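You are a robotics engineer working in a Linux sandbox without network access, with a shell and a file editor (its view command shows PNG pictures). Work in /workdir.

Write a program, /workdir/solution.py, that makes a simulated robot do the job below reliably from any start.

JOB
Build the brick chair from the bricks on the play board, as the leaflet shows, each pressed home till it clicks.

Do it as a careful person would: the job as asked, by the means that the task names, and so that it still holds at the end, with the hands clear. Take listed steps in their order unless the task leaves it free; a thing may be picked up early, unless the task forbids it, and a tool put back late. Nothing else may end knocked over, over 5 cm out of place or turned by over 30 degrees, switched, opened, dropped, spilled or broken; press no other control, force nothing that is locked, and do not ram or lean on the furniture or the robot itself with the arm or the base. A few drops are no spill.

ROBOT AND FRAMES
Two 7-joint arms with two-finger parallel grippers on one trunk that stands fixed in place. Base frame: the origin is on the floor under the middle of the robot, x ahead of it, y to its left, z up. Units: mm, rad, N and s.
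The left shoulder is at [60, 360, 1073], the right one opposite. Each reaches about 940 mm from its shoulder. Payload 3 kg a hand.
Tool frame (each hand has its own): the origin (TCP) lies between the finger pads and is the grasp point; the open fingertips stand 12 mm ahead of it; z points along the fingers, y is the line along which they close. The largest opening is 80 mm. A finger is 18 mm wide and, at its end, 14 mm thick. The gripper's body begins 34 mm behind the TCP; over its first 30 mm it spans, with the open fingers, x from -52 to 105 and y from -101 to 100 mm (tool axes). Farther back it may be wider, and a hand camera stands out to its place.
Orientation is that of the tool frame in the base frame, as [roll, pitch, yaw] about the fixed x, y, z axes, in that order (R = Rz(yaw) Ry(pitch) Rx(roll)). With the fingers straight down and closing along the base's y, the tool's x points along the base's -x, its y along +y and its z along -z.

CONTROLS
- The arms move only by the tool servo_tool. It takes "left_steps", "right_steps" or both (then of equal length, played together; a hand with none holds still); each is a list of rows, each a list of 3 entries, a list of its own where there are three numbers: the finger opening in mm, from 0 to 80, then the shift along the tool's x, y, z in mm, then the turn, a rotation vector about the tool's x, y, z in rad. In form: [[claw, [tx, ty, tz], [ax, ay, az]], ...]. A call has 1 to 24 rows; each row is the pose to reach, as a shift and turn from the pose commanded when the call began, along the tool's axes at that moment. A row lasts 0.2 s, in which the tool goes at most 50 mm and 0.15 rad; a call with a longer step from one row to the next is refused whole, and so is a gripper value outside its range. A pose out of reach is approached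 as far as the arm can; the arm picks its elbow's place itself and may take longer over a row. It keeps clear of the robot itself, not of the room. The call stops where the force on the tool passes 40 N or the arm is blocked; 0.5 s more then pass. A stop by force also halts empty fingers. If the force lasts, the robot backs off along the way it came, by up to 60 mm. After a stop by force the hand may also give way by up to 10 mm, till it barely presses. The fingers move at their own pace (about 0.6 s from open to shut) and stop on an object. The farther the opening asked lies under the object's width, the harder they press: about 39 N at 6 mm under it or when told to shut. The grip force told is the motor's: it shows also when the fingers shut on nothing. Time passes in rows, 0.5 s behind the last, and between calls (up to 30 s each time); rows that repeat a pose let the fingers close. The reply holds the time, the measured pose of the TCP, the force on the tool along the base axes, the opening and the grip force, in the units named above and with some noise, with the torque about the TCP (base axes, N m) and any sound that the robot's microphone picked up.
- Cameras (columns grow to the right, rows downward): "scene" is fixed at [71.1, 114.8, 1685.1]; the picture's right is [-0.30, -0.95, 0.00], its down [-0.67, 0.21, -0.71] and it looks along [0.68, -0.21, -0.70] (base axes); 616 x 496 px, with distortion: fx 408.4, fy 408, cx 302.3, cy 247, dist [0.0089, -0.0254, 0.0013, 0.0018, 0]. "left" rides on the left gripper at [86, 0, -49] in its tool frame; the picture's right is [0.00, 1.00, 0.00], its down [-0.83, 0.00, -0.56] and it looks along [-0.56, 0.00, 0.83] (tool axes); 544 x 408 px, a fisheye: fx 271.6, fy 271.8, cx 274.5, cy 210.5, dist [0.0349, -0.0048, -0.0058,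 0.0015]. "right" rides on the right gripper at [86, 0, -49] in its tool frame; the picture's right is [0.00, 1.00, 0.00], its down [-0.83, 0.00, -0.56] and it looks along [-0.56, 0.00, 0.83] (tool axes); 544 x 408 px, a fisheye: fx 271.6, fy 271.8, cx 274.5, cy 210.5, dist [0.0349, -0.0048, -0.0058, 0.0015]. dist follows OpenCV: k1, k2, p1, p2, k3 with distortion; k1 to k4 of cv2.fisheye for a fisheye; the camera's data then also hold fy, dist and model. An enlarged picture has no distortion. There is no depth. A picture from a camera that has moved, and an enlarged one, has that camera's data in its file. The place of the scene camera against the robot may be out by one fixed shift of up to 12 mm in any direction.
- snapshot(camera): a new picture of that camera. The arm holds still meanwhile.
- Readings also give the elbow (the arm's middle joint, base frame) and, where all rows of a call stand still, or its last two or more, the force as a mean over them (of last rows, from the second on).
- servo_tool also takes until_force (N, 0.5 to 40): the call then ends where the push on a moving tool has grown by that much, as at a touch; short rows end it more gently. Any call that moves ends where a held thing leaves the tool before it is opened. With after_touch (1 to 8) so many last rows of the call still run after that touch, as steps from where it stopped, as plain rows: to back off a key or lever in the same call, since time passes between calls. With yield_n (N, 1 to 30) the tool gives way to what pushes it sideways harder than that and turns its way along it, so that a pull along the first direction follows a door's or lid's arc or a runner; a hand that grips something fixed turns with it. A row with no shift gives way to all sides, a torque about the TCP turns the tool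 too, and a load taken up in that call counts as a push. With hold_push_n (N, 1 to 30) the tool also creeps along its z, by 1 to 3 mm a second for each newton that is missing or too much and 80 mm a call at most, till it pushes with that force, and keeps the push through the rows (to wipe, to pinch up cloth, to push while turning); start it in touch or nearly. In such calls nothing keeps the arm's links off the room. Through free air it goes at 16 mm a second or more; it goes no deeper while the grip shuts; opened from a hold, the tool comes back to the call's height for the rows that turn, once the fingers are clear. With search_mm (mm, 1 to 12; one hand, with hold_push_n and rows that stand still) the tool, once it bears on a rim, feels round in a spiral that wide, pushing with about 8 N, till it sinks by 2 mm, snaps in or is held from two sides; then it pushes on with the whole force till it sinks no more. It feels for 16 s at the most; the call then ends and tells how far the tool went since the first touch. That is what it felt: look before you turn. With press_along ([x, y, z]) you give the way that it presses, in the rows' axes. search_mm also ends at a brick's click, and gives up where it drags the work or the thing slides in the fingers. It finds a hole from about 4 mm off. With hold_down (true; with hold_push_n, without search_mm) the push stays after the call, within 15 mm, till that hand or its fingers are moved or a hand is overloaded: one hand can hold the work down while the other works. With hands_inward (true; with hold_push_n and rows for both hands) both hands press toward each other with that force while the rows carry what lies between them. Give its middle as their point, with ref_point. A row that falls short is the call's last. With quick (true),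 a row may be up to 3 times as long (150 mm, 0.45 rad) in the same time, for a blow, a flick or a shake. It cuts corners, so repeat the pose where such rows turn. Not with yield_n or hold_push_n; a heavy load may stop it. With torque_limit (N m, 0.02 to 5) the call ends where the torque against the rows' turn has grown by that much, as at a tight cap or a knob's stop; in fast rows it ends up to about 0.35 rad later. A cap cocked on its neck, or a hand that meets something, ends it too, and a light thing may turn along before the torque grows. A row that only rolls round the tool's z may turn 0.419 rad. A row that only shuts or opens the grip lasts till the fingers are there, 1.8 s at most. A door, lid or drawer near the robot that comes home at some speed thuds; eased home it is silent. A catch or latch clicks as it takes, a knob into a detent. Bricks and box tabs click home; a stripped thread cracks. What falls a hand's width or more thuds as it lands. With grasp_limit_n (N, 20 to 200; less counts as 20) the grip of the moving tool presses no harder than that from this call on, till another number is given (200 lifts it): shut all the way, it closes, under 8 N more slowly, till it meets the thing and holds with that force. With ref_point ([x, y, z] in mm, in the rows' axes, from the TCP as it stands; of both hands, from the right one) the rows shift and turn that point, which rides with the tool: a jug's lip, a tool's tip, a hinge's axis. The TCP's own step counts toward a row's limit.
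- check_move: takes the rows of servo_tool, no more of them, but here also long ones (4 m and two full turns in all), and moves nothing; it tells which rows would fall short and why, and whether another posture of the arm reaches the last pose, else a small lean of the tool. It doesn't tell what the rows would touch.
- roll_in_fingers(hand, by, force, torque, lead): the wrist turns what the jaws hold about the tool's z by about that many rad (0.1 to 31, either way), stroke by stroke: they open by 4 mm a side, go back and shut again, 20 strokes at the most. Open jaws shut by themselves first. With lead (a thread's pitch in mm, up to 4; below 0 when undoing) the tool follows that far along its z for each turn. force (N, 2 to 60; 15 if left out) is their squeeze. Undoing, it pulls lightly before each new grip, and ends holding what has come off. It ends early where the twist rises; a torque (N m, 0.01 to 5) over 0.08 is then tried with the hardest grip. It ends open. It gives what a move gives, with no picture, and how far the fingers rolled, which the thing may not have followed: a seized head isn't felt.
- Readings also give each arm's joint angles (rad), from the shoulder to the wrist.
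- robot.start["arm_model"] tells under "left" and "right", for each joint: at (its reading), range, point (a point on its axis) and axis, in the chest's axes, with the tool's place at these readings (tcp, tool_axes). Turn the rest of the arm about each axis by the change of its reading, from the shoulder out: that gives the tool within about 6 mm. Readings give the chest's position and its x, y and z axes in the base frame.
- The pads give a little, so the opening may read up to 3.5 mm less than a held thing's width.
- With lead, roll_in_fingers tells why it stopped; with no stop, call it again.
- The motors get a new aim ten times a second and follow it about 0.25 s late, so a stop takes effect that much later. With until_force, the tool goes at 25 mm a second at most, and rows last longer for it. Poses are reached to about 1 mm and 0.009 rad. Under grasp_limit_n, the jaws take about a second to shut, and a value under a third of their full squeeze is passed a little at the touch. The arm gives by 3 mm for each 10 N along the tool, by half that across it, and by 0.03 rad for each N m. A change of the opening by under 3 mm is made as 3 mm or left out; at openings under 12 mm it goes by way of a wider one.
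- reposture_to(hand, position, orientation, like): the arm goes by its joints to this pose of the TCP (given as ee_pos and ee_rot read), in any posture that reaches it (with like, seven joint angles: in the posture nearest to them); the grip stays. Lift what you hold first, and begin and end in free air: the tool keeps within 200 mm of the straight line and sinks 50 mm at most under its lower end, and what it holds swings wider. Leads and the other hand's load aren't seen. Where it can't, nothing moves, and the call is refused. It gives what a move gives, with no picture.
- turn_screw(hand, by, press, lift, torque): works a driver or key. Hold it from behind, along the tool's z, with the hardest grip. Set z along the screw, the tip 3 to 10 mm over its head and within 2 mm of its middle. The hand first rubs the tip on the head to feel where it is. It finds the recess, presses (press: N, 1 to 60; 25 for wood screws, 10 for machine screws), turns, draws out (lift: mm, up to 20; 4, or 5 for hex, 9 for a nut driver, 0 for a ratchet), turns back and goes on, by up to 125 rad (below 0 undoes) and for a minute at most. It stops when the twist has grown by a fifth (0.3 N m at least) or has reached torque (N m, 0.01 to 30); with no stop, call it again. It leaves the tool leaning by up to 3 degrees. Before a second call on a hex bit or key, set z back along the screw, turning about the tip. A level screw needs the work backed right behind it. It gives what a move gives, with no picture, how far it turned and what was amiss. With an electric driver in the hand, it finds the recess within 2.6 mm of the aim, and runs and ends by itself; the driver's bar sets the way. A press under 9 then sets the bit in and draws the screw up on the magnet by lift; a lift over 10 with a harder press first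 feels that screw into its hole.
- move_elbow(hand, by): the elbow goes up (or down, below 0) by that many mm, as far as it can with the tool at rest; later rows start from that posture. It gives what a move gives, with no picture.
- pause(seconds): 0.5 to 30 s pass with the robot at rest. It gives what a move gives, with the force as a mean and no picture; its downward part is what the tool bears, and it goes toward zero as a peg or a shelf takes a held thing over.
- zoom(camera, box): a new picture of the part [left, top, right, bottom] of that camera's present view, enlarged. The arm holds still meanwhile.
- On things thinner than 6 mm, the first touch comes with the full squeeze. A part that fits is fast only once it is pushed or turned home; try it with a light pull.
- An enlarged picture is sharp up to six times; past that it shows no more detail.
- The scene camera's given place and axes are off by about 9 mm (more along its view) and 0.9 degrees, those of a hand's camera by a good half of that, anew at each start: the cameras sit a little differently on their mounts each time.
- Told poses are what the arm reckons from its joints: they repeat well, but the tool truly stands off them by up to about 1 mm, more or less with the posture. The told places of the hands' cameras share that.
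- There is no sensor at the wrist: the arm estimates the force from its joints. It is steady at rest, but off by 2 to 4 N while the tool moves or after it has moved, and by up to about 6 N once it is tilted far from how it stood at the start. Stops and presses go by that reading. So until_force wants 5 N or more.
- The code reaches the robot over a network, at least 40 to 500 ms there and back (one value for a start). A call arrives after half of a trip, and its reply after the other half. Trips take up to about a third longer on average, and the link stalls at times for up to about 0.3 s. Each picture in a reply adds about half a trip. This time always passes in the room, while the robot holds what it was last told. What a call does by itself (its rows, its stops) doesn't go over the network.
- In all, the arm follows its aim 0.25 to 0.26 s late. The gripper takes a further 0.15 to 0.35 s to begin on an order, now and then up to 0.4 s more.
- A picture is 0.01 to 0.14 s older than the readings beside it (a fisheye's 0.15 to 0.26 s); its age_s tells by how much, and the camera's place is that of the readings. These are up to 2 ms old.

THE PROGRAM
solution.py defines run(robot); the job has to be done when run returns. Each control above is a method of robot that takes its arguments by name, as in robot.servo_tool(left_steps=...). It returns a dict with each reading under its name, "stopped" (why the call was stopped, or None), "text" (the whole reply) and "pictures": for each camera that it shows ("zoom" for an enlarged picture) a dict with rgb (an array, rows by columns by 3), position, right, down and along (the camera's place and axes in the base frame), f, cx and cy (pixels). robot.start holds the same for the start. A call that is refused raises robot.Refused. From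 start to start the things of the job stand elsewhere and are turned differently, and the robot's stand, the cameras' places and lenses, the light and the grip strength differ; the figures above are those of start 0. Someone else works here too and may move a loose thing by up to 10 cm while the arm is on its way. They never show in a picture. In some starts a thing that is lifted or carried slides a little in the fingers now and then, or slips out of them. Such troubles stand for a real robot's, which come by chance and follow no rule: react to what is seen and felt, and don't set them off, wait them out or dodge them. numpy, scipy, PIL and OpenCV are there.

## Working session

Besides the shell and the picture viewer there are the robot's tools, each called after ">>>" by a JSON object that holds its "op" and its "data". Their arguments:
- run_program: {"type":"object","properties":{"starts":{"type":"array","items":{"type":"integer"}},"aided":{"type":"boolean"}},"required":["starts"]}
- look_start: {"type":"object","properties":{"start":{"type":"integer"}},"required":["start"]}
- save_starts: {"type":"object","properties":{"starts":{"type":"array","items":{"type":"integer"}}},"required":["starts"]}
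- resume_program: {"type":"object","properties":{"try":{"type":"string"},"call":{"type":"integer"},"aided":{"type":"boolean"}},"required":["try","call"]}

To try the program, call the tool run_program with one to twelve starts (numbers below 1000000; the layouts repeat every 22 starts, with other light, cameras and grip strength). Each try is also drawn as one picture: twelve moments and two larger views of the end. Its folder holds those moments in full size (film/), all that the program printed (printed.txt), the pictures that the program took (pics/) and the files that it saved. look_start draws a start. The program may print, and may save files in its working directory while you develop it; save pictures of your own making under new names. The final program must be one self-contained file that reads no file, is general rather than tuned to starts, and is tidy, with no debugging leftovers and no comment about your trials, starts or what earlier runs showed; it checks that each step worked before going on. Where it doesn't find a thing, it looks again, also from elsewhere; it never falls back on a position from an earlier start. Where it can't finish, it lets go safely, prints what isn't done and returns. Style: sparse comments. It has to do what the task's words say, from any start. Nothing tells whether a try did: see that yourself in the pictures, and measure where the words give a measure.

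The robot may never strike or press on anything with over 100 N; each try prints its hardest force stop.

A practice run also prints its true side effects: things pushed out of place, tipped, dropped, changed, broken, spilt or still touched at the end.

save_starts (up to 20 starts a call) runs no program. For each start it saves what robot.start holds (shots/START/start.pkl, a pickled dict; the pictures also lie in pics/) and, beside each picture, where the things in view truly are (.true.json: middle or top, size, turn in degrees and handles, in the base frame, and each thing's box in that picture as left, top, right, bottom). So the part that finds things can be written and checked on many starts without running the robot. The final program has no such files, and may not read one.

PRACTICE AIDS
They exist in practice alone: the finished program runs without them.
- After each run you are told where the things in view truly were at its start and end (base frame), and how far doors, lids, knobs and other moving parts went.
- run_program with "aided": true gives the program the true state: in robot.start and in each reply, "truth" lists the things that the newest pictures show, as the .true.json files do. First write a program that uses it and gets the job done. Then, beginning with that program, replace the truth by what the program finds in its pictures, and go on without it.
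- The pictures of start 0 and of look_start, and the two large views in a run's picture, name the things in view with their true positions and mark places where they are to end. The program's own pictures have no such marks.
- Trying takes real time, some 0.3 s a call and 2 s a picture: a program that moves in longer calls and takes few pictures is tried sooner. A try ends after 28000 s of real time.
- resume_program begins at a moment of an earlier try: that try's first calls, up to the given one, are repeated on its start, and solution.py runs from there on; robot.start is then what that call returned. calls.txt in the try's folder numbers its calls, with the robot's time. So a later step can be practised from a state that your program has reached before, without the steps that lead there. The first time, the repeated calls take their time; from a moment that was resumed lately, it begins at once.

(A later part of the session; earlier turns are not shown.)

```bash
cd /workdir/dev; cat p5_plan.py
```

```text
# ---------------------------------------------------------------- planning

WIDTH = 2 * half_size(LEG)[1]
HOVER = 50.0
# Gripper's body, camera, and wrist, for y >= 0 in the tool frame.
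BODY = np.array([[[-52, -1, -75], [40, 101, -34]], [[40, -1, -95], [108, 50, -34]],
                 [[-60, -1, -120], [60, 104, -75]], [[-75, -1, -290], [75, 75, -120]]], float)
FOREARM, FOREARM_RADIUS = np.array([[0, -60, 0], [300, 60, 0]], float), 78.0
UNDERSIDE = np.vstack([surface(box, 25) * [1, s, 1] for box in BODY[:2] for s in (1, -1)])

Grasp = namedtuple("Grasp", "cost arm piece tool opening direct")


def cheapest(options):
    return min((option for option in options if option), key=lambda option: option[0], default=None)


def finger_boxes(opening):
    y = opening / 2
    return np.array([[[-9.5, y, -10], [9.5, y + 14, TIP]], [[-10.5, y + 3, -19], [10.5, y + 20, -10]],
                     [[-11, y + 9, -34], [11, y + 24, -19]]])


class Space:
    """Tells how much room an arm has among the given pieces and the scene's other things."""

    def __init__(self, scene, pieces):
        self.scene, self.points = scene, skins(pieces)

    def room(self, arm, tool, opening, load=None):
        back, forearm = inv(tool), arm.forearm(tool)
        boxes = np.concatenate([finger_boxes(opening), BODY]).transpose(1, 0, 2)
        under = apply(tool, UNDERSIDE)
        room = (under[:, 2] - self.scene.ground(under, 20)).min() - 4
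        for points, radius, margins in ((self.points, 170, [0.5] * 3 + [3] * 4), (self.scene.clutter, 380, 9)):
            high = apply(inv(forearm), points[points[:, 2] > forearm[2, 3] - 120])
            room = min(room, box_distance(high, FOREARM).min(initial=1e6) - FOREARM_RADIUS)
            near = apply(back, points[norm(points - tool[:3, 3]) < radius])
            if len(near) and room > -15:
                mirrored = np.c_[near[:, 0], np.abs(near[:, 1]), near[:, 2]]
                room = min(room, (box_distance(mirrored[:, None], boxes) - margins).min())
                if load:
                    room = min(room, box_distance(apply(inv(load.T), near), bounds(load.kind)).min() - np.min(margins))
        return room


def apart(points, pieces):
    """Least distance, seen from above, between points and pieces."""
    return min(box_distance(apply(inv(T), points)[:, :2], bounds(kind)[:, :2]).min(initial=1e6) for kind, T in pieces)


def neighbours(scene, pieces, within, skip=None):
    """The loose pieces near the given ones, the nearest first."""
    gaps = [(apart(skins([(p.kind, p.T)]), pieces), p) for p in scene.loose if p is not skip]
    return [p for gap, p in sorted(gaps, key=lambda g: g[0]) if gap < within]


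@lru_cache(None)
def grasp_table(kind):
    """Tool poses in a piece's frame, their costs, and which of them can press the piece home."""
    end = half_size(kind)[0] - 14
    rows = []
    for turn, lean, roll, skew, offset in itertools.product(
            symmetries(kind), (0, 0.15, -0.15, 0.3, -0.3, 0.45, -0.45, 0.6, -0.6, 0.75, -0.75),
            (0, 0.15, -0.15, 0.28, -0.28), (0, 0.3, -0.3), (0, end / 2, -end / 2, end, -end) if end > 9 else (0,)):
        lift = 6.5 - 4 * abs(lean) if kind.height > PLATE else 0.3
        anchor = pose((offset, 0, lift + 5 * np.cos(lean) + 9 * abs(np.sin(lean))), (0, 0, skew))
        tool = turn @ anchor @ pose(turn=(roll, 0, 0)) @ pose(turn=(0, lean, 0)) @ DOWN @ pose((0, 0, 5 - TIP))
        cost = 30 * abs(lean) + 110 * abs(roll) + 130 * abs(skew) + 0.45 * abs(offset)
        rows.append((tool, cost, not (roll or skew or offset) and abs(lean) < 0.35))
    return tuple(np.array(column) for column in zip(*rows))


def fit_fingers(scene, piece, tool):
    """The tool centred on the piece and kept off what is under it, with the width to span; None if it would not hold."""
    body = surface(bounds(piece.kind, False), 3)
    column = np.vstack([apply(raised(piece.T, -drop), body) for drop in (0, 6, 12)])
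    for _ in range(2):
        local = apply(inv(tool), column)
        span = local[(np.abs(local[:, 0]) < 12) & (local[:, 2] < TIP + 1), 1]
        if not len(span):
            return None
        tool, width = tool @ pose((0, (span.min() + span.max()) / 2, 0)), np.ptp(span)
        tips = apply(tool, [(x, s * (width / 2 + y), TIP) for x in (-9, 9) for s in (1, -1) for y in (0, 9, 19)])
        floor = scene.ground(tips, 2) + 0.3
        if skins([(piece.kind, piece.T)])[:, 2].min() > scene.board[2, 3] + 4:
            floor = np.maximum(floor, scene.support(tips, piece) + 1.5)
        tool = raised(tool, max(0, (floor - tips[:, 2]).max()))
    local = apply(inv(tool) @ piece.T, body)
    local = local[np.abs(local[:, 0]) < 9]
    for side in (1, -1):
        face = local[side * local[:, 1] > (side * local[:, 1]).max(initial=0) - 3.5]
        if TIP - face[:, 2].min(initial=99) < (6.5 if piece.kind.height > PLATE else 3):
            return None
    return tool, width


def grasps(scene, arm, piece, space, direct=False):
    """Grasps that the arm has room and reach for, roughly the cheapest first."""
    local, cost, plain = grasp_table(piece.kind)
    tools = piece.T @ local
    spare = arm.prospect(tools)
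    twist = arm.twist(tools)[1]
    cost = cost + 20 * norm(lean_of(tools)) + 0.5 * np.maximum(25 - spare, 0)
    cost = cost + 2 * twist ** 2 + 1.5 * np.abs(twist - arm.twist(arm.tool)[1])
    usable = (spare > 5) & (norm(lean_of(tools)) < 0.8) & (plain | (not direct))
    for k in [k for k in np.argsort(cost) if usable[k]][:500]:
        if space.room(arm, raised(tools[k], 5), WIDTH + 6) < 0:
            continue
        tool, width = fit_fingers(scene, piece, tools[k]) or (None, 99)
        for slack in (7, 3):
            opening = width + 2 * slack
            room = min(space.room(arm, raised(tool, z), opening) for z in (0, 20, 40)) if opening < 80 else -1
            if room > 0:
                yield Grasp(cost[k] + 7 - slack + 3 * max(4 - room, 0), arm, piece, tool, opening, direct)
                break


def any_grasp(scene, arms, piece, pieces=None, direct=False):
    space = Space(scene, scene.pieces(piece) if pieces is None else pieces)
    return cheapest(g for arm in arms for g in itertools.islice(grasps(scene, arm, piece, space, direct), 4))


def hindrances(scene, grasp):
    """The loose pieces that are in the way of a grasp."""
    return [p for p in scene.loose if p is not grasp.piece and min(
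        Space(scene, [(p.kind, p.T)]).room(grasp.arm, raised(grasp.tool, z), grasp.opening) for z in (0, 20, 40)) <= 0]


def hand_outline(tool):
    """Stand-in pieces that cover the hand, seen from above."""
    return [(BASE, tool @ pose((x, y, -50))) for x in (0, 50) for y in (-50, 50)]


def seatings(scene, arm, held, space, index):
    """Ways (cost, slot) in which the arm can press a held piece on as that part of the chair."""
    found = []
    for turn in symmetries(held.kind):
        slot = CHAIR[index][1] @ turn
        tool = scene.base.T @ slot @ inv(held.T)
        spare = min(arm.prospect(tool), arm.reach(raised(tool, HOVER)))
        room = space.room(arm, tool, WIDTH + 3) if spare > 10 else -1
        if room > 0:
            found.append((0.3 * max(50 - spare, 0) + 2 * arm.twist(tool)[1] ** 2 + 3 * max(1.5 - room, 0), slot))
    return sorted(found, key=lambda f: f[0])


def direct_grasp(scene, arms, piece, index, site):
    """The best grasp that can go on to press the piece on as that part of the chair, among the site's pieces."""
    space, site = Space(scene, scene.pieces(piece, index)), Space(scene, site)
    return cheapest(grasp._replace(cost=grasp.cost + cost) for arm in arms
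                    for grasp in itertools.islice(grasps(scene, arm, piece, space, True), 6)
                    for cost, _ in seatings(scene, arm, Piece(piece.kind, inv(grasp.tool) @ piece.T), site, index))


def urgent(scene, arms, piece):
    """Whether a piece had better be moved before the chair's next part goes on."""
    now, then = (placed(CHAIR[:n], scene.base.T) for n in (scene.built, scene.built + 1))
    for direct in (True, False):
        if any_grasp(scene, arms, piece, then, direct):
            return False
        if any_grasp(scene, arms, piece, now, direct) or scene.built > LEGS and not piece.laid:
            return True
    return False


def free_spot(scene, arm, arms, held, keep_out=()):
    """A pose on the board where the arm can lay the held piece so that it is easy to take again."""
    index = max(k for k, part in enumerate(CHAIR) if part[0] is held.kind)
    space, taken = Space(scene, scene.pieces()), np.vstack([skins([*scene.pieces(), *keep_out]), scene.clutter])
    centres = grid(scene.board, scene.half - 25, 15).reshape(-1, 3)
    centres = centres[cKDTree(taken[:, :2]).query(centres[:, :2])[0] > 24]
    spots = np.array([flat(c, yaw) for c in centres for yaw in np.arange(12) * np.pi / 6]).reshape(-1, 4, 4)
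    tools = spots @ inv(held.T)
    spare = arm.prospect(tools)
    upright = np.max([a.reach(spots @ turn @ raised(DOWN, 15)) for a in arms for turn in symmetries(BEAM)], axis=0)
    cost = (norm(tools[:, :3, 3] - arm.tool[:3, 3]) + 25 * np.abs(arm.twist(tools)[1] - arm.twist(arm.tool)[1])
            + 3 * np.maximum(40 - np.minimum(spare, upright), 0))
    order = [k for k in np.argsort(cost) if spare[k] > 8
             and scene.inset(apply(spots[k], corners(bounds(held.kind)))).min() > 6]
    gaps = {k: apart(taken[norm(taken - spots[k, :3, 3]) < 110], [(held.kind, spots[k])]) for k in order}
    for distance, use in ((23, index), (12, index), (23, scene.built), (12, scene.built), (6, None)):
        site = placed(CHAIR[:index], scene.base.T)
        for k in [k for k in order if gaps[k] > distance and (use is None or upright[k] > 15)][:250]:
            piece = Piece(held.kind, spots[k])
            if space.room(arm, tools[k], WIDTH + 10) > 0 and (
                    use is None or direct_grasp(scene, arms, piece, index, site) if use in (None, index)
                    else any_grasp(scene, arms, piece, direct=True)):
                return piece.T


def workable(scene, arms, base, margin=0.0):
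    """Whether the board bears the chair at that pose, with the places of the parts to come in one arm's reach."""
    slots = np.array([raised(base @ slot, 15) for _, slot in CHAIR[scene.built:]])
    spare = max(np.max([arm.reach(slots @ turn @ DOWN) for turn in symmetries(BEAM)], axis=0).min() for arm in arms)
    return scene.inset(apply(base, corners(bounds(BASE)))).min() > margin - 7 and spare > 14 + margin


def fingertip_hold(scene, arms, piece, points, shift=(0, 0, 0)):
    """The best pose in which shut fingers bear on a piece at one of these points of it, and can go on by a shift."""
    there = Space(scene, scene.pieces(piece))
    here = Space(scene, scene.pieces()) if piece is scene.base else there
    found = []
    for point, arm, lean, yaw in itertools.product(points, arms, (0, 0.2, 0.4, 0.6), np.arange(12) * np.pi / 6):
        top = apply(piece.T, point)
        tool = downward(top, yaw + yaw_of(piece.T), lean * unit(np.cross(top - arm.shoulder, UP)))
        tips = apply(tool, corners(np.array([[-8, -12, TIP], [8, 12, TIP]])))
        tool = shifted(tool, top - np.average(tips, 0, np.exp(tips[:, 2].min() - tips[:, 2])))
        end = shifted(tool, np.add(shift, 3 * UP))
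        if (min(arm.prospect(tool), arm.reach(end)) > 8
                and min(here.room(arm, raised(tool, 3), 0), there.room(arm, end, 0)) > 0):
            cost = 40 * lean + 2 * arm.twist(tool)[1] ** 2 + 0.3 * max(40 - arm.reach(tool), 0)
            found.append(Grasp(cost + 0.4 * norm(point - points[0]), arm, piece, tool, 0, False))
    return cheapest(found)


def top_points(kind):
    """Points on the studs that fingertips can bear on: the middle one first."""
    x, y = (kind.nx - 2) * PITCH / 2, (kind.ny - 2) * PITCH / 2
    return np.array([(*xy, kind.height + STUD_H) for xy in dict.fromkeys([(0, 0), *itertools.product((x, -x), (y, -y))])])


def drawing_points(scene, piece):
    """Where fingertips bear on a piece to draw it along: on its high side if it leans."""
    if piece is not scene.base or scene.built == 1:
        return top_points(piece.kind) + 8 * unit(piece.T[2, :3] * [1, 1, 0]) * (tilt_of(piece.T) > 0.06)
    centre = apply(piece.T, 200 * UP)
    return [(scene.support(centre) - piece.T[2, 3]) * UP]


def slides(scene, piece, fixed):
    """Straight slides (shift, poses passed, loose pieces in the way) for a piece, the least trouble first."""
    inset, level = scene.inset(piece.T[:3, 3]), tilt_of(piece.T) < 0.06
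    beside = level and skins([(piece.kind, piece.T)])[:, 2].min() < scene.board[2, 3] - 5
    walls = np.vstack([skins([(p.kind, p.T) for p in fixed]), scene.clutter[scene.clutter[:, 2] < piece.T[2, 3] + 50]])
    found = []
    for a, distance in itertools.product(np.arange(16) * np.pi / 8, (15, 30, 50, 75, 100, 125, 150, 175, 200, 240)):
        shift = distance * scene.board[:3, :3] @ [np.cos(a), np.sin(a), 0]
        swept = [(piece.kind, shifted(piece.T, t * shift)) for t in np.linspace(8 / distance, 1, distance // 20 + 2)]
        end = piece.T[:3, 3] + shift
        gain = scene.inset(end) - inset
        if not beside:
            swept.append((piece.kind, flat(np.r_[end[:2], scene.board[2, 3]], yaw_of(piece.T))))
        if (abs(gain) < 3 if beside else gain > min(25 - inset, 0 if level else 20)) and apart(walls, swept) > 2:
            found.append((shift, swept, neighbours(scene, swept, 3, piece)))
    return sorted(found, key=lambda f: norm(f[0]) + 100 * len(f[2]))


def route(scene, arm, goal, load=None):
    """Rows from the arm's pose to the goal that keep clear of everything, as low as can be."""
    space, opening = Space(scene, scene.pieces()), max(arm.gap, arm.opening)
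    need = min(10, space.room(arm, arm.aim, opening, load) - 1, space.room(arm, goal, opening, load) - 1)

    def over(T, z):
        T = raised(T, z - T[2, 3])
        inward = unit((arm.shoulder - T[:3, 3]) * [1, 1, 0])
        return shifted(T, inward * np.clip(1.3 * (3 - arm.reach(T)), 0, 80))

    low = max(arm.aim[2, 3], goal[2, 3])
    middle_way = downward(arm.shoulder + [450, -arm.sign * 200, 0], 0)
    ways = [[goal]] + [[over(T, low + rise) for T in (arm.aim, *via, goal)] + [goal]
                       for via in ((), (middle_way,)) for rise in (0, 25, 50, 90, 140, 200, 280)]
    for waypoints in ways:
        poses = arm.path(waypoints, 22 if load else 40)
        if (arm.reach(np.array(poses)).min() > min(0, arm.reach(arm.aim) - 1)
                and all(space.room(arm, T, opening, load) >= need for T in poses) and arm.can_do(poses)):
            return poses
    arm.shunned.append(goal)
    raise Trouble(f"the {arm.side} hand finds no free way")


def between_pads(T, most=np.pi):
    """A piece's pose in the tool frame once the pads have squared it up, with at most so much slant."""
    return pose(T[:3, 3] * [1, 0, 1], (0, np.clip(np.arctan2(-T[0, 2], -T[2, 2]), -most, most), 0)) @ DOWN


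def firm(held):
    """Whether a piece sits between the pads so that it can be pressed on."""
    top = apply(held.T, held.kind.height * UP)
    return abs(top[0]) < 8 and top[2] < TIP - 3 and held.T[2, 2] < -0.9
```

```bash
cd /workdir/dev; sed -n 1,310p p6_build.py
```

```text
# ---------------------------------------------------------------- building

# Rounded edges make a held piece look farther from the camera than it is.
HELD_BIAS = -0.5


def next_try(touches, on_studs):
    """The likeliest offset at which a piece slips over its studs, from where and how high it has touched down so far."""
    spots = grid(np.eye(4), (2, 2), 0.1).reshape(-1, 3)
    chance = np.exp(-norm(spots * [1, 1.3, 0]) ** 2)
    for touch in touches:
        near = np.exp(-4 * norm((spots - touch)[:, :2]) ** 2)
        chance *= 1 + near * (4 if touch[2] < on_studs - 0.45 else -0.9)
    return spots[chance.argmax()]


class Builder:
    def __init__(self, robot):
        self.arms = [Arm(robot, side) for side in ("left", "right")]
        self.arm, self.scene = self.arms[0], None
        self.held, self.to_press, self.keep_out = None, False, ()
        self.unsure_at = None
        self.rng = np.random.default_rng(0)

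    # ---- moving about

    def travel(self, goal):
        arm = self.arm
        arm.aim = arm.tool
        stopped = arm.play(route(self.scene, arm, goal, self.held) + [goal])
        self.check_hold()
        if stopped:
            arm.shunned.append(goal)
            raise Trouble(f"the {arm.side} hand was stopped on its way: {stopped}")

    def rise(self, height=HOVER):
        self.arm.move(raised(self.arm.tool, height), step=15)

    def rise_clear(self):
        """Lifts the fingers, and what they hold, above the chair."""
        top = skins(self.scene.pieces())[:, 2].max()
        self.rise(max(top + 45 - self.arm.tool[2, 3], 0))

    def park(self):
        arm = self.arm
        try:
            self.travel(arm.parking)
        except Trouble:
            self.rise(max(arm.shoulder[2] - arm.tool[2, 3], 0))
            arm.reposture(arm.parking)

    def use(self, arm):
        if arm is not self.arm:
            self.park()
            self.arm = arm

    def check_hold(self):
        if self.held and self.arm.gap < WIDTH - 8:
            name, self.held, self.unsure_at = self.held.kind.name, None, self.arm.tool[:3, 3]
            raise Trouble(f"the {name} is no longer between the fingers")

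    # ---- looking

    def survey(self):
        """Finds the base plate, the board and whatever stands around it."""
        for arm in self.arms:
            arm.calibrate()
            arm.move(raised(arm.tool, max(arm.shoulder[2] + 80 - arm.tool[2, 3], 0)), arm.parking)
        base, stations = None, []
        for spots in (((370, 190), (620, 190)), ((500, 400), (560, -60)), ((660, 300), (300, 380))):
            for arm in self.arms:
                for ahead, inward in spots:
                    station = downward(arm.shoulder + [ahead, -arm.sign * inward, 65], 0)
                    arm.move(station)
                    if not arm.calibrated:
                        arm.calibrate()
                    views = []
                    for step in ((-40, 0, 0), (0, 40 * arm.sign, 0), (0, 0, 0)):
                        arm.move(shifted(station, step))
                        views.insert(0, arm.view())
                    stations.append((arm, views))
                    for guess in base_guesses(views[0]):
                        if base is None:
                            base = confirm_base(arm.view(apply(guess, corners(bounds(BASE))), 20), guess)
                arm.move(arm.parking)
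            if base is not None:
                break
        else:
            raise Trouble("the green base plate is nowhere to be seen")
        showing = [(arm, views[0]) for arm, views in stations if views[0].clear(skins([(BASE, base)])).mean() > 0.7]
        for arm in self.arms:
            whites = [white_near(view, base) for a, view in showing if a is arm]
            arm.gains = 1 / np.median([w / w.mean() for w in whites] or [np.ones(3)], axis=0)
        self.scene = Scene(base, *board_outline([view for _, view in showing], base))
        points = []
        for _, views in stations:
            height = views[0].eye[2]
            points.append(stereo_points(views, height - 1 / np.linspace(1 / (height - base[2, 3] + 40), 1 / 100, 70)))
        self.scene.set_clutter(np.vstack(points))

    def look_at(self, point, height, spin=0.0):
        """Brings a camera over a point of the table; tells whether that worked."""
        arm = self.arm if self.held else min(self.arms, key=lambda a: norm(point - a.shoulder) - 90 * (a is self.arm))
        out = (point - arm.shoulder) * [1, 1, 0]
        space = Space(self.scene, self.scene.pieces())
        for back in range(50, 350, 40):
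            place = np.r_[point[:2], self.scene.board[2, 3] + height] - back * unit(out)
            tool = downward(place, np.arctan2(out[1], out[0]) + spin)
            if arm.prospect(tool) > 25 and space.room(arm, tool, 80, self.held) > 20:
                self.use(arm)
                arm.opening = arm.opening if self.held else 80
                self.travel(tool)
                return True
        return False

    def search(self):
        """Looks over the table, from one place after another, till the chair and every piece are accounted for."""
        scene, chair_seen = self.scene, False
        places = [(apply(scene.board, (*(scene.half * xy), 0)), height, margin) for xy, height, margin in (
            [((x, 0), 250, 70) for x in (-0.55, 0.55)] +
            [((x, y), 190, 150) for x, y in ((0.8, 0.7), (0.8, -0.8), (0, -0.9), (-0.8, -0.8), (-0.8, 0.7), (0, 0.7))])]
        if self.unsure_at is not None:
            places.insert(0, (self.unsure_at, 200, 110))
        self.rise_clear()
        for point, height, margin in places:
            if not self.look_at(point, height + self.rng.uniform(0, 30), self.rng.uniform(-0.4, 0.4)):
                continue
            view = self.arm.view()
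            if not chair_seen and view.clear(skins([(BASE, scene.base.T)])).mean() > 0.6:
                chair_seen = self.locate(scene.base) or self.find_chair(view)
            for piece in list(scene.loose):
                others = scene.pieces(piece) + self.in_hand(view)
                share = colour_share(view, alone(piece.kind), piece.T, scene.white(view), others)
                if share is not None and share < 0.25:
                    scene.loose.remove(piece)
            for colour in ("yellow", "orange", "red", "brown") * (not self.held):
                self.add_pieces(view, colour, margin)
            if chair_seen and not self.held:
                self.add_unpressed()
            if chair_seen and (self.held or not scene.missing()):
                break
        if not chair_seen:
            self.unsure_at = scene.base.T[:3, 3]
            raise Trouble("the chair is not to be seen")
        self.unsure_at = None

    def add_pieces(self, view, colour, margin):
        scene, tried = self.scene, []
        while len(tried) < 8 and any(kind.colour == colour for kind in scene.missing()):
            fresh = [p for p in scene.sightings(view, colour, margin) if all(norm(p.mean(0) - t) > 12 for t in tried)]
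            if not fresh:
                break
            tried.append(fresh[0].mean(0))
            piece = scene.identify(self.arm.view(fresh[0], 30), colour, fresh[0])
            if piece:
                scene.add(piece)

    def add_unpressed(self):
        """Looks for a missing piece on top of its own studs, where its colour may not stand out."""
        scene = self.scene
        kind, slot = scene.next_part()
        piece = Piece(kind, raised(slot, STUD_H))
        if kind in scene.missing() and self.locate(piece) and not any(
                overlap((kind, piece.T), other) for other in scene.pieces()):
            scene.add(piece)

    def find_chair(self, view):
        """Seeks the base plate, with all that is on it, wherever the whole picture shows green."""
        scene = self.scene
        cells = grid(raised(scene.board, PLATE), scene.half + 70)
        rgb, seen = look_down(view, cells)
        green = ndimage.binary_closing(seen & has_colour(rgb, "green"), np.ones((25, 25)))
        for patch in patches(green, 4, 150)[:2]:
            centre = np.r_[cells[patch].mean(0)[:2], scene.board[2, 3]]
            close = self.arm.view(apply(flat(centre, 0), [(-90, -90, 0), (90, 90, 0), (-90, 90, 90), (90, -90, 90)]))
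            poses = [flat(centre, yaw_of(scene.base.T) + a) for a in np.arange(0, 2 * np.pi, 0.025)]
            T, score = fit_body(close, scene.parts(scene.base), poses, 55, self.in_hand(close))
            if score > 0.44 and (colour_share(close, scene.parts(scene.base), T) or 0) > 0.5:
                scene.base.T = T
                return True
        return False

    def in_hand(self, view):
        return [(self.held.kind, view.tool @ self.held.T)] if self.held else []

    def locate(self, piece):
        """Measures anew where a loose piece or the chair stands; returns the picture if it was still there."""
        scene, parts = self.scene, self.scene.parts(piece)
        self.arm.call("pause", seconds=0.5)
        view = self.arm.view(skins(placed(parts, piece.T)), 14)
        others = scene.pieces(piece) + self.in_hand(view)
        for window, spins in ((10, [0]), (24, np.arange(-0.3, 0.31, 0.03))):
            T, score = fit_body(view, parts, [piece.T @ flat((0, 0, 0), a) for a in sorted(spins, key=abs)], window, others)
            share = colour_share(view, parts, T, others=others)
            if score > (0.44 if piece is scene.base else 0.6) and (share is None or share > 0.4):
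                piece.T = T
                return view
        self.unsure_at = piece.T[:3, 3]
        if piece in scene.loose:
            scene.loose.remove(piece)

    def measure_held(self):
        """Measures how the piece sits between the fingers."""
        arm, held = self.arm, self.held
        arm.call("pause", seconds=0.5)
        self.check_hold()
        view = arm.view(skins([(held.kind, arm.tool @ held.T)]), 12)
        for window, swings in ((4, [0]), (20, np.arange(-0.6, 0.61, 0.03))):
            poses = [view.tool @ pose(turn=(0, a, 0)) @ held.T for a in sorted(swings, key=abs)]
            T, score = fit_body(view, alone(held.kind), poses, window, doubt=(9, 9, 9, 0.01, 0.2, 0.01))
            if score > 0.58:
                held.T = inv(view.tool) @ T
                return True
        return False

    def take_aim(self, slot):
        """The tool's pose that seats the held piece, from a close look at the studs that are to take it."""
        scene, held = self.scene, self.held
        box = bounds(held.kind, False) * [1, 1, 0] + [[-24, -24, -5.5], [24, 24, STUD_H + 1]]
        view = self.arm.view(apply(scene.base.T @ slot, corners(box)), 0)
        others = scene.pieces(scene.base) + self.in_hand(view)
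        points, tangents = visible_edges(view, scene.parts(scene.base), scene.base.T, others)
        near = box_distance(apply(inv(slot), points), box) < 0
        prior = (scene.base.T, (0.6, 0.6, 0.1, 0.001, 0.001, 0.004))
        T, score = fit_edges([(view, points[near], tangents[near])], scene.base.T, 0.8, prior)
        return aside((T if score > 0.45 else scene.base.T) @ slot @ inv(held.T), (HELD_BIAS, 0, 0))

    def astray(self, view, index):
        """How far a part of the chair is seen to be off its place, in all and sideways; zeros if that cannot be seen."""
        kind, expected = placed(CHAIR, self.scene.base.T)[index]
        others = self.scene.pieces()
        T, score = fit_body(view, alone(kind), [expected], 4, others[:index] + others[index + 1:])
        off = (apply(T, corners(bounds(kind))) - apply(expected, corners(bounds(kind)))) * (score > 0.55)
        return norm(off).max(), norm(off[:, :2].mean(0))

    # ---- handling

    def approach(self, grasp, plan):
        """Brings the fingers just over a piece; plan(arms) gives a fresh grasp once it has been seen from close by."""
        arm, piece = grasp.arm, grasp.piece
        self.use(arm)
        for _ in range(3):
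            hover = raised(grasp.tool, HOVER)
            arm.opening = max(grasp.opening, 50)
            self.travel(hover)
            if not self.locate(piece):
                raise Trouble(f"the {piece.kind.name} is not where it was seen")
            grasp = plan([arm])
            if grasp is None:
                raise Trouble(f"the {piece.kind.name} lies less handy than it seemed")
            if norm(raised(grasp.tool, HOVER)[:3, 3] - hover[:3, 3]) < 25:
                break
        arm.opening = grasp.opening
        self.travel(raised(grasp.tool, 30))
        arm.settle(raised(grasp.tool, 30), within=1.0, tries=1)
        return grasp

    def pick(self, grasp, plan, keep_out=()):
        grasp = self.approach(grasp, plan)
        arm, piece = grasp.arm, grasp.piece
        arm.move(raised(arm.aim, -30), step=5, until_force=9)
        if norm(arm.tool[:3, 3] - grasp.tool[:3, 3]) < 3.5:
            arm.open_to(0)
        if not arm.opening == 0 or abs(arm.gap - WIDTH) > 4:
            arm.shunned.append(grasp.tool)
            self.let_go(grasp.opening)
            self.unsure_at = piece.T[:3, 3]
            raise Trouble(f"the fingers did not get round the {piece.kind.name}")
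        self.scene.loose.remove(piece)
        self.held, self.keep_out = Piece(piece.kind, between_pads(inv(arm.tool) @ piece.T)), keep_out
        self.to_press = grasp.direct
        if not self.scene.in_place(piece) or self.lift_off():
            self.rise(40)
            self.to_press &= self.measure_held()

    def let_go(self, opening):
        self.arm.open_to(opening)
        self.held = None
        self.rise()

    def lay_down(self):
        arm, scene, held = self.arm, self.scene, self.held
        for slant in (np.pi, 0.45, 0.15):
            spot = free_spot(scene, arm, self.arms, Piece(held.kind, between_pads(held.T, slant)), self.keep_out)
            if spot is not None:
                break
        else:
            self.keep_out, self.unsure_at = (), scene.base.T[:3, 3]
            raise Trouble("there is no free spot for the " + held.kind.name)

        def over_spot(height):
            tool = spot @ inv(between_pads(held.T, slant))
            return raised(tool, spot[2, 3] + height - skins([(held.kind, tool @ held.T)])[:, 2].min())

        self.travel(over_spot(35))
        self.measure_held()
        arm.move(over_spot(15), step=10)
        self.check_hold()
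        arm.move(over_spot(-1.5), step=3, until_force=6)
        self.check_hold()
        piece = Piece(held.kind, spot, laid=True)
        scene.loose.append(piece)
        self.let_go(arm.gap + 10)
        self.locate(piece)

    def mount(self):
        """Presses the held piece on as the chair's next part."""
        arm, scene, held = self.arm, self.scene, self.held
```

```bash
cd /workdir/dev; sed -n 311,600p p6_build.py; cat dbg.py
```

```text
        slot, height = None, 28
        for attempt in range(8):
            ways = [way for _, way in seatings(scene, arm, held, Space(scene, scene.pieces()), scene.built)]
            if not ways or not firm(held) or not workable(scene, self.arms, scene.base.T, -4):
                break
            slot = ways[0] if slot is None else min(ways, key=lambda way: norm(way - slot).sum())
            self.travel(raised(scene.base.T @ slot @ inv(held.T), height))
            if not self.measure_held():
                break
            if not self.locate(scene.base):
                raise Trouble("the chair is not where it was seen")
            if norm((arm.tool @ held.T - raised(scene.base.T @ slot, height))[:3, 3]) > 8 or not firm(held):
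                continue
            clicks, goal = arm.clicks, self.take_aim(slot)
            left = self.press_home(goal, leeway=0.5 * (attempt + 1))
            scene.base.T = shifted(scene.base.T, ((arm.tool - goal) @ held.T)[:3, 3] * [1, 1, 0])
            if arm.clicks > clicks:
                return self.finish_part(left < 1.5)
            if not self.lift_off():
                return
            height = 16
        self.to_press = False

    def lift_off(self):
        """Lifts the held piece off the studs. Where it has caught and the chair comes along, finishes the part instead."""
        arm, scene = self.arm, self.scene
        start, standing, height = arm.tool, scene.base.T, scene.next_part()[1][2, 3]
        arm.move(raised(start, 12), step=2)
        self.measure_held()
        if self.locate(scene.base) and scene.next_part()[1][2, 3] < height + 4:
            return True
        scene.base.T = standing
        if not arm.move(raised(start, -8), step=2, until_force=10):
            raise Trouble("the chair is not where it was seen")
        self.unsure_at = None
        self.finish_part(False)
        return False

    def bear_down(self, done):
        """Presses ever harder, till done(force) or till the force is more than a brick takes."""
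        arm = self.arm
        idle = min(arm.force[2], 3)
        for _ in range(9):
            force = arm.force[2] - idle
            if done(force) or force > 27.5 or arm.move(raised(arm.aim, -2.7)):
                break

    def press_home(self, goal, leeway):
        """Sets the held piece on the studs and presses it home; returns how many mm it is left above its place.

        Gives up where the piece touches down more than leeway mm above the studs.
        """
        arm, point, clicks = self.arm, self.held.T[:3, 3], self.arm.clicks

        def offset():
            self.check_hold()
            return (apply(arm.tool, point) - apply(goal, point)) @ flat((0, 0, 0), yaw_of(goal))[:3, :3]

        def press():
            """Tells whether the piece sank; one that stands on top of the studs is not forced."""
            standing = max(offset()[2] - 0.3, STUD_H - 1.1)
            self.bear_down(lambda force: offset()[2] < (1.5 if arm.clicks > clicks else -1.3)
                           or force > 13 and offset()[2] > standing)
            return offset()[2] <= standing

        touches, on_studs = [], STUD_H - 0.1
        arm.move(raised(goal, 6.5), step=6, until_force=10)
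        for _ in range(12):
            arm.settle(aside(goal, next_try(touches, on_studs) + 6.5 * UP), point, tries=2)
            above = arm.aim
            arm.move(raised(above, 2 - offset()[2]))
            touch = offset()
            touches.append(touch)
            if touch[2] > STUD_H + leeway:
                return touch[2]
            if touch[2] >= on_studs - 0.45:
                on_studs = max(on_studs, touch[2])
            elif press():
                break
            else:
                goal, on_studs = aside(goal, (offset() - touch) * [1, 1, 0]), touch[2]
            arm.move(above)
        else:
            arm.move(raised(goal, 3))
        if arm.clicks == clicks and offset()[2] > 2:
            arm.move(raised(arm.tool, -0.5))
            arm.play([arm.aim] * 2, hold_push_n=26, search_mm=3)
            if offset()[2] < on_studs - 0.45 and (arm.clicks == clicks or offset()[2] > 1.5):
                arm.move(aside(goal, offset() - UP))
                press()
        return offset()[2]

    def tap(self, point):
        """Presses on a point of the chair with the shut fingertips; tells whether something clicked."""
        arm, scene, clicks = self.arm, self.scene, self.arm.clicks
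        hold = fingertip_hold(scene, [arm], scene.base, [point])
        if hold:
            arm.opening = 0
            self.travel(raised(hold.tool, 20))
            arm.move(raised(hold.tool, -3), step=2, until_force=6)
            self.bear_down(lambda _: arm.clicks > clicks)
            self.rise()
            arm.open_to(60)
        return arm.clicks > clicks

    def finish_part(self, clicked):
        """Lets go of a part that sits on its studs, and sees to it that it is home."""
        arm, scene, index = self.arm, self.scene, self.scene.built
        kind, slot = CHAIR[index]
        arm.move(arm.tool)
        scene.built += 1
        self.let_go(WIDTH + 4)
        for point in [*apply(slot, top_points(kind)), None]:
            view = self.locate(scene.base)
            off, sideways = self.astray(view, index) if view else (0, 0)
            if clicked and off < 2.5 or point is None and 0 < off < 1.5:
                return
            if not view or off > 7 or sideways > 1.5 or point is None:
                break
            clicked = self.tap(point)
        scene.built, self.unsure_at = index, scene.base.T[:3, 3]
        raise Trouble(f"the {kind.name} is not home")

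    def slide(self, piece, good, fixed=()):
        """Draws a piece or the chair along under the fingertips, to the handiest pose that good(pose, removed) accepts.

        Clears the way first where that is needed; tells whether there was anything to do.
        """
        scene = self.scene
        points = drawing_points(scene, piece)
        for shift, swept, blockers in slides(scene, piece, fixed) if fingertip_hold(scene, self.arms, piece, points) else ():
            def plan(arms):
                return fingertip_hold(scene, arms, piece, points, shift)

            if not good(swept[-1][1], blockers) or not plan(self.arms):
                continue
            if blockers:
                return self.clear_away(blockers[0], swept, [*fixed, piece])
            grasp = self.approach(plan(self.arms), plan)
            arm = grasp.arm
            arm.move(raised(arm.aim, -22), step=8)
            arm.move(raised(arm.aim, -16), step=2, until_force=6)
            down = (-UP @ arm.aim[:3, :3]).tolist()
            arm.move(shifted(arm.aim, shift), step=10, hold_push_n=8, press_along=down)
            piece.T = shifted(piece.T, (arm.tool - grasp.tool)[:3, 3] * [1, 1, 0])
            self.rise(15)
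            arm.opening = 60
            self.rise()
            self.locate(piece)
            return True
        return False

    def clear_away(self, piece, keep_out=(), fixed=None):
        """Takes a step towards laying a piece where it is handy and out of the way; tells whether there is one."""
        scene, arms, fixed = self.scene, self.arms, fixed or [self.scene.base]

        def without(removed):
            return placed(scene.parts(scene.base), scene.base.T) + [
                (p.kind, p.T) for p in scene.loose if p is not piece and p not in removed]

        def take(which, keep_out):
            def plan(arms):
                return any_grasp(scene, arms, which)
            grasp = plan(arms)
            if grasp:
                self.pick(grasp, plan, keep_out)
            return grasp

        def make_room():
            grasp = any_grasp(scene, arms, piece, without([p for p in scene.loose if p not in fixed]))
            return grasp and any(take(p, [*keep_out, *hand_outline(grasp.tool)]) for p in hindrances(scene, grasp))

        def handy(T, removed):
            grasp = any_grasp(scene, arms, Piece(piece.kind, T), without(removed))
            return grasp and grasp.cost < 40

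        def graspable(chair):
            return any_grasp(scene.with_chair_at(chair), arms, piece)

        def touchable(chair):
            return fingertip_hold(scene.with_chair_at(chair), arms, piece, drawing_points(scene, piece))

        def move_chair(till):
            return len(fixed) == 1 and not till(scene.base.T) and till(raised(scene.base.T, -500)) and self.slide(
                scene.base, lambda T, _: workable(scene, arms, T, 8) and till(T), [piece])

        return (take(piece, keep_out) or make_room() or self.slide(piece, handy, fixed)
                or move_chair(graspable) or move_chair(touchable))

    # ---- the job

    def fetch(self):
        """Takes the chair's next part, or first clears away what hinders that."""
        scene, index = self.scene, self.scene.built
        kind, slot = scene.next_part()
        loose = neighbours(scene, [(BASE, scene.base.T)], np.inf)
        wanted = [p for p in loose if scene.in_place(p)] or [p for p in loose if p.kind is kind]

        def plan(arms, piece):
            return direct_grasp(scene, arms, piece, index, scene.pieces(piece))

        options = [g._replace(cost=g.cost + 10 * (g.arm is not self.arm) + 4 * k)
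                   for k, g in enumerate(plan(self.arms, p) for p in wanted) if g]
        best = cheapest(options)
        others = [p for p in loose if not best or p is not best.piece]
        on_chair = [p for p in neighbours(scene, [(BASE, scene.base.T)], -2) if p in others]
        crowding = [p for p in neighbours(scene, [(kind, slot)], 20)
                    if not best and skins([(p.kind, p.T)])[:, 2].max() > slot[2, 3]]
        if any(map(self.clear_away, itertools.chain(on_chair, crowding, (p for p in others if urgent(scene, self.arms, p))))):
            return
        if best:
            return self.pick(best, lambda arms: plan(arms, best.piece))
        awkward = cheapest(any_grasp(scene, self.arms, p) for p in wanted)
        if not any(map(self.clear_away, [awkward.piece] if awkward else wanted)):
            self.unsure_at = wanted[0].T[:3, 3]
            raise Trouble(f"the {kind.name} cannot be moved")

    def advance(self):
        scene = self.scene
        if self.unsure_at is not None:
            self.search()
        elif self.held:
            self.mount() if self.to_press else self.lay_down()
        elif not any(p.kind is CHAIR[scene.built][0] for p in scene.loose):
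            self.search()
            if not any(p.kind is CHAIR[scene.built][0] for p in scene.loose):
                raise Trouble(f"no {CHAIR[scene.built][0].name} is to be seen")
        elif not workable(scene, self.arms, scene.base.T):
            if not self.slide(scene.base, lambda T, _: workable(scene, self.arms, T, 12)):
                self.unsure_at = scene.base.T[:3, 3]
                raise Trouble("the chair cannot be brought to a good place")
        else:
            self.fetch()

    def add_part(self):
        """Works till the chair has one more part."""
        built, troubles = self.scene.built, 0
        for _ in range(60):
            try:
                self.advance()
            except Trouble as trouble:
                troubles += 1
                if troubles > 11:
                    raise
                print("Trying again:", trouble)
            if self.scene.built > built or troubles in (4, 8):
                for arm in self.arms:
                    arm.shunned.clear()
            if self.scene.built > built:
                return
        raise Trouble(f"the {CHAIR[built][0].name} would not go on")

    def stand_back(self):
        """Puts down what is held, and takes the hand away."""
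        if self.held:
            with suppress(Trouble):
                self.lay_down()
        if self.held:
            self.arm.move(raised(self.arm.tool, self.scene.board[2, 3] - self.arm.tool[2, 3]), step=4, until_force=6)
            self.let_go(WIDTH + 10)
        if self.scene:
            self.park()


def run(robot):
    builder = Builder(robot)
    try:
        builder.survey()
        for _ in LEAFLET:
            builder.add_part()
        print("The chair is built.")
    except Trouble as trouble:
        left = CHAIR[builder.scene.built if builder.scene else 1:]
        print(f"Not done, as {trouble}. Still to go on:", ", ".join(kind.name for kind, _ in left))
    with suppress(Trouble):
        builder.stand_back()


import pickle as _pk, time as _tm, sys as _sys, traceback as _tb
np.set_printoptions(precision=2, suppress=True, linewidth=200)
_log = open('log.txt', 'w'); _views = []; _n = [0]; _truth = [None]; _t0 = _tm.process_time(); _w0 = _tm.time()
def say(*a): _log.write(' '.join(str(x) for x in a) + '\n'); _log.flush()
_print = print
def print(*a): say('!!', *a); _print(*a)
def show(T): return f'{T[:3,3]} y{np.degrees(yaw_of(T)):.1f} t{np.degrees(T[:2,2])}'
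_call0 = Arm.call
def _call(self, control, **k):
    t0 = self.aim
    if _tm.time() - _w0 > 4200 or _n[0] > 1800: raise SystemExit('guard')
    r = _call0(self, control, **k); _n[0] += 1
    if r.get('truth'): _truth[0] = r['truth']
    if control not in ('zoom', 'snapshot', 'pause', 'check_move') or control == 'check_move' and r.get(self.side + ' hand would fall short') or r.get('heard'):
        st = k.get(self.side + '_steps'); e = ''
        if st and control == 'servo_tool':
            d = t0 @ pose(st[-1][1], st[-1][2]); e = f'rows {len(st)} err {self.tool[:3,3]-d[:3,3]} {norm(turn_of(inv(d)@self.tool))*1000:.0f}'
            if len(st) > 5: e += f' tw {self.twist(self.tool)[1]:.2f} j7 {r[self.side + "_joint angles"][6]:.2f}'
            if _goal[0] is not None and _b[0].held: e += f' REL {(apply(self.tool, _b[0].held.T[:3,3]) - apply(_goal[0], _b[0].held.T[:3,3])) @ flat((0,0,0), yaw_of(_goal[0]))[:3,:3]} rot {np.round(1000*turn_of(inv(_goal[0])@self.tool))}'
        say(f"    #{_n[0]} {self.side[0]} {control[:5]} t{r.get('clock')} {self.tool[:3,3]} F{self.force} g{self.gap} {e}", {a: b for a, b in k.items() if 'steps' not in a} or '', r.get('heard') or '', (r['stopped'] or '')[:150], r['text'][:250] if control == 'check_move' else '', *[l[:200] for l in r['text'].split('\n') if 'short' in l or 'since' in l or 'reach' in l] if control != 'check_move' else '')
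    return r
Arm.call = _call
_view0 = Arm.view
def _view(self, points=None, margin=6.0):
    v = _view0(self, points, margin); v.n = _n[0]
    _views.append(dict(n=_n[0], side=self.side, jpg=cv2.imencode('.jpg', (v.rgb / self.gains + .5).astype('uint8'), [1, 97, cv2.IMWRITE_JPEG_SAMPLING_FACTOR, cv2.IMWRITE_JPEG_SAMPLING_FACTOR_444])[1], focal=v.focal, centre=v.centre, dist=v.dist, camera=v.camera, tool=v.tool, gap=v.gap, gains=self.gains, truth=_truth[0], state=_state()))
    return v
Arm.view = _view
_b = [None]; _goal = [None]
def _state():
    b = _b[0]
    if b is None or b.scene is None: return None
    s = b.scene
    return dict(base=s.base.T, board=s.board, half=s.half, built=s.built, loose=[(KINDS.index(p.kind), p.T) for p in s.loose], held=b.held and (KINDS.index(b.held.kind), b.held.T), clutter=s.clutter)
_fb = fit_body
def fit_body(view, parts, poses, window, *a, **k):
    T, s = _fb(view, parts, poses, window, *a, **k)
    say(f'   fit #{getattr(view,"n",0)} {_sys._getframe(1).f_code.co_name} {parts[0][0].name}+{len(parts)-1} w{window:.0f} s={s:.2f} {show(T)} d{T[:3,3]-poses[0][:3,3]}')
    return T, s
def _fmt(x):
    if isinstance(x, Grasp): return f'G({x.piece.kind.name} {show(x.piece.T)} {x.arm.side} cost {x.cost:.0f} open {x.opening:.0f} direct {x.direct} lean {np.degrees(lean_of(x.tool))[:2]} spare {x.arm.reach(x.tool):.0f})'
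    if isinstance(x, Piece): return f'{x.kind.name} {show(x.T)}'
    if isinstance(x, np.ndarray): return show(x) if x.shape == (4, 4) else str(x) if x.size < 5 else ''
    return str(x) if isinstance(x, (int, float, str)) else ''
def _wrap(name):
    f = getattr(Builder, name)
    def g(self, *a, **k):
        say(f'> {name} [built {self.scene and self.scene.built}, cpu {_tm.process_time()-_t0:.0f}]', *[_fmt(x) for x in a]); return f(self, *a, **k)
    setattr(Builder, name, g)
for _name in ('survey', 'search', 'pick', 'lay_down', 'mount', 'press_home', 'find_chair', 'slide', 'clear_away', 'lift_off', 'tap', 'finish_part', 'turn_over'):
    if hasattr(Builder, _name): _wrap(_name)
_ph = Builder.press_home
def _press(self, goal, **k):
    _goal[0] = goal; n = _n[0]
    try: ok = _ph(self, goal, **k); say('PRESS', self.scene.built, round(ok, 1), _n[0] - n); return ok
    finally: _goal[0] = None
Builder.press_home = _press
_ta = Builder.take_aim
def _aim(self, slot):
    g = _ta(self, slot); g0 = self.scene.base.T @ slot @ inv(self.held.T); say('   AIM', (inv(g0) @ g)[:3,3], f'{1000*turn_of(inv(g0)@g)[2]:.0f}'); return g
Builder.take_aim = _aim
_as = Builder.astray
def _astray(self, view, index): d = _as(self, view, index); say('ASTRAY', index, np.round(d, 1)); return d
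Builder.astray = _astray
import signal as _sg
def _alarm(*a): raise SystemExit('guard')
try: _sg.signal(_sg.SIGALRM, _alarm); _sg.alarm(4500)
except Exception as _e: say('no alarm', _e)
_bi = Builder.__init__
def _init(self, robot): _bi(self, robot); _b[0] = self
Builder.__init__ = _init
_run0 = globals().get('run')
def run(robot):
    try: _run0(robot) if _run0 else Builder(robot).build()
    except BaseException: say(_tb.format_exc()); raise
    finally: say('END built', _b[0].scene and _b[0].scene.built, 'cpu', round(_tm.process_time() - _t0), 'wall', round(_tm.time() - _w0)); _pk.dump(dict(views=_views, state=_state()), open('dump.pkl', 'wb'))
```

```bash
cd /workdir/dev; cat d.py t17.py t19.py f.sh ed.py; grep -E '^(>|!!)' ../runs/017_start63/log.txt | head -40
```

```text
from v import *
import re
def dump(run):
    D=pickle.load(open(f'/workdir/runs/{run}/dump.pkl','rb'));D['by']={v['n']:v for v in D['views']};return D
def view_of(d):
    v=View(dict(rgb=cv2.imdecode(d['jpg'],1),f=d['focal'][0],fy=d['focal'][1],cx=d['centre'][0],cy=d['centre'][1],dist=d['dist'],model='fisheye' if d['dist'] is not None else None),d['camera'],d['tool'],d['gap'],d['gains']);return v
def scene_of(s):
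    sc=Scene(s['base'],s['board'],s['half']);sc.built=s['built'];sc.loose=[Piece(KINDS[k],T) for k,T in s['loose']];sc.clutter=s['clutter']
    return sc,(s['held'] and Piece(KINDS[s['held'][0]],s['held'][1]))
class R0:
    Refused=ValueError
    def __init__(s,n): s.start=load(n%22)
def arms_of(n): r=R0(n);return [Arm(r,'left'),Arm(r,'right')]
def show(T): return f'{T[:3,3]} y{np.degrees(yaw_of(T)):.1f} t{np.degrees(T[:2,2])}'
from d import *
def top(sc,held=None,tools=(),size=520,span=800,c=(620,0)):
    im=np.full((size,size,3),60,np.uint8);k=size/span
    px=lambda p:np.int32(np.c_[size/2-(p[:,1]-c[1])*k,size/2-(p[:,0]-c[0])*k])
    h=sc.half;cv2.fillConvexPoly(im,px(apply(sc.board,[(-h[0],-h[1],0),(h[0],-h[1],0),(h[0],h[1],0),(-h[0],h[1],0)])),(220,220,220))
    for p,z in zip(px(sc.clutter),sc.clutter[:,2]): cv2.circle(im,tuple(map(int,p)),1,(0,min(255,int(z-780)),255),-1)
    C=dict(green=(0,150,0),yellow=(230,200,0),orange=(255,120,0),red=(220,0,0),brown=(110,60,20))
    for kind,T in sorted(sc.pieces(),key=lambda p:p[1][2,3]):
        P=cv2.convexHull(px(apply(T,corners(bounds(kind,False)))));cv2.fillConvexPoly(im,P,C[kind.colour]);cv2.polylines(im,[P],True,(0,0,0))
    for T in tools:
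        cv2.polylines(im,[px(apply(T,[(0,-20,0),(0,20,0),(0,0,0),(40,0,0)]))],False,(255,0,255))
    return im
if __name__=='__main__':
    ims=[]
    for run in sys.argv[1:]:
        D=dump(run);sc,held=scene_of(D['state']);ims.append(top(sc))
        ims.append(np.array(Image.open(sorted(glob.glob(f'/workdir/runs/{run}/film/*'))[-1]).convert('RGB')))
    sheet(ims,4 if len(ims)>4 else 2,scale=0.8)
from d import *
class Stop(Exception): pass
def builder(n,state):
    b=Builder(R0(n));b.scene,b.held=scene_of(state)
    def approach(g,plan): print('APPROACH',g.piece.kind.name,show(g.piece.T),g.arm.side,round(g.cost),g.opening,g.direct,np.degrees(lean_of(g.tool)));raise Stop
    def travel(T): print('TRAVEL',show(T),np.degrees(lean_of(T)));raise Stop
    b.approach=approach;b.travel=travel
    s0=b.slide
    def slide(p,*a): print('slide',p.kind.name);return s0(p,*a)
    b.slide=slide
    return b
if __name__=='__main__':
  for n,k in ((7,None),(13,None),(6,627),(18,None),(15,None)):
    D=dump(f'014_start{n}');st=D['by'][k]['state'] if k else D['state']
    if n==6: st=[v for v in D['views'] if v['n']>=627][0]['state'];st['held']=(st['held'][0],inv(D['by'][627]['tool'])@pose([786.03,147.38,825.66],[-0.245,0.36,0])@flat((0,0,0),.5))
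    if n==15: st=[v for v in D['views'] if v['state'] and v['state']['built']==5 and not v['state']['held']][0]['state']
    b=builder(n,st);t=time.time()
    if n==13: b.scene.clutter=b.scene.clutter[box_distance(apply(inv(b.scene.base.T),b.scene.clutter),bounds(BASE))>40]
    if n==6: b.arm.tool=D['by'][627]['tool'];b.held.T=between_pads(b.held.T)
    try: b.advance()
    except Stop: pass
    except Trouble as e: print('T',e)
    print(n,round(time.time()-t,1))
#!/bin/sh
sed -n "$2,$3p" /workdir/runs/$1/log.txt | sed 's/rows [0-9]* err \[[^]]*\] [0-9]*//; s/the commanded pose.*//; s/{.until_force.: /uf/; s/ tw .* j7 [-0-9.]*//; s/  */ /g; s/servo //' | cut -c1-${4:-170}
def sub(p,a,b,n=1):
    p='/workdir/dev/'+p;s=open(p).read();assert s.count(a)>=1,(p,a);assert n==0 or s.count(a)==n,(p,a,s.count(a));open(p,'w').write(s.replace(a,b))
def between(p,a,b,new):
    p='/workdir/dev/'+p;s=open(p).read();i=s.index(a);j=s.index(b,i) if b else len(s);open(p,'w').write(s[:i]+new+s[j:])
> survey [built None, cpu 0]
> search [built 1, cpu 11]
> slide [built 1, cpu 25] green base plate [927.7  -52.48 788.54] y164.6 t[ 0.18 -0.09] 
!! Trying again: the chair cannot be brought to a good place
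> search [built 1, cpu 27]
> slide [built 1, cpu 28] green base plate [928.15 -52.02 788.34] y164.6 t[0.02 0.12] 
!! Trying again: the chair cannot be brought to a good place
> search [built 1, cpu 29]
> slide [built 1, cpu 30] green base plate [928.  -52.  788.2] y164.6 t[0.05 0.06] 
!! Trying again: the chair cannot be brought to a good place
> search [built 1, cpu 32]
> slide [built 1, cpu 33] green base plate [927.93 -52.14 788.45] y164.6 t[0.04 0.15] 
!! Trying again: the chair cannot be brought to a good place
> search [built 1, cpu 34]
> slide [built 1, cpu 35] green base plate [928.13 -52.34 788.58] y164.6 t[ 0.18 -0.14] 
!! Trying again: the chair cannot be brought to a good place
> search [built 1, cpu 37]
> slide [built 1, cpu 38] green base plate [927.76 -52.33 788.79] y164.6 t[ 0.18 -0.13] 
!! Trying again: the chair cannot be brought to a good place
> search [built 1, cpu 40]
> slide [built 1, cpu 41] green base plate [928.23 -52.58 788.37] y164.5 t[ 0.19 -0.06] 
!! Trying again: the chair cannot be brought to a good place
> search [built 1, cpu 42]
> slide [built 1, cpu 43] green base plate [928.37 -52.23 788.62] y164.6 t[0.09 0.02] 
!! Trying again: the chair cannot be brought to a good place
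> search [built 1, cpu 45]
> slide [built 1, cpu 46] green base plate [928.47 -52.3  788.22] y164.6 t[ 0.1  -0.02] 
!! Trying again: the chair cannot be brought to a good place
> search [built 1, cpu 48]
> slide [built 1, cpu 48] green base plate [928.36 -52.59 788.87] y164.6 t[ 0.13 -0.1 ] 
!! Trying again: the chair cannot be brought to a good place
> search [built 1, cpu 50]
> slide [built 1, cpu 51] green base plate [928.25 -52.36 788.06] y164.6 t[0.1  0.06] 
!! Trying again: the chair cannot be brought to a good place
> search [built 1, cpu 52]
> slide [built 1, cpu 53] green base plate [928.36 -52.19 788.57] y164.6 t[ 0.14 -0.05] 
!! Not done, as the chair cannot be brought to a good place. Still to go on: brown 2x2 brick, brown 2x2 brick, brown 2x2 brick, brown 2x2 brick, yellow 2x8 brick, yellow 2x8 brick, red 2x6 plate, red 2x6 plate, yellow 2x2 brick, yellow 2x2 brick, orange 2x6 plate, yellow 2x2 brick, yellow 2x2 brick, orange 2x6 brick
```

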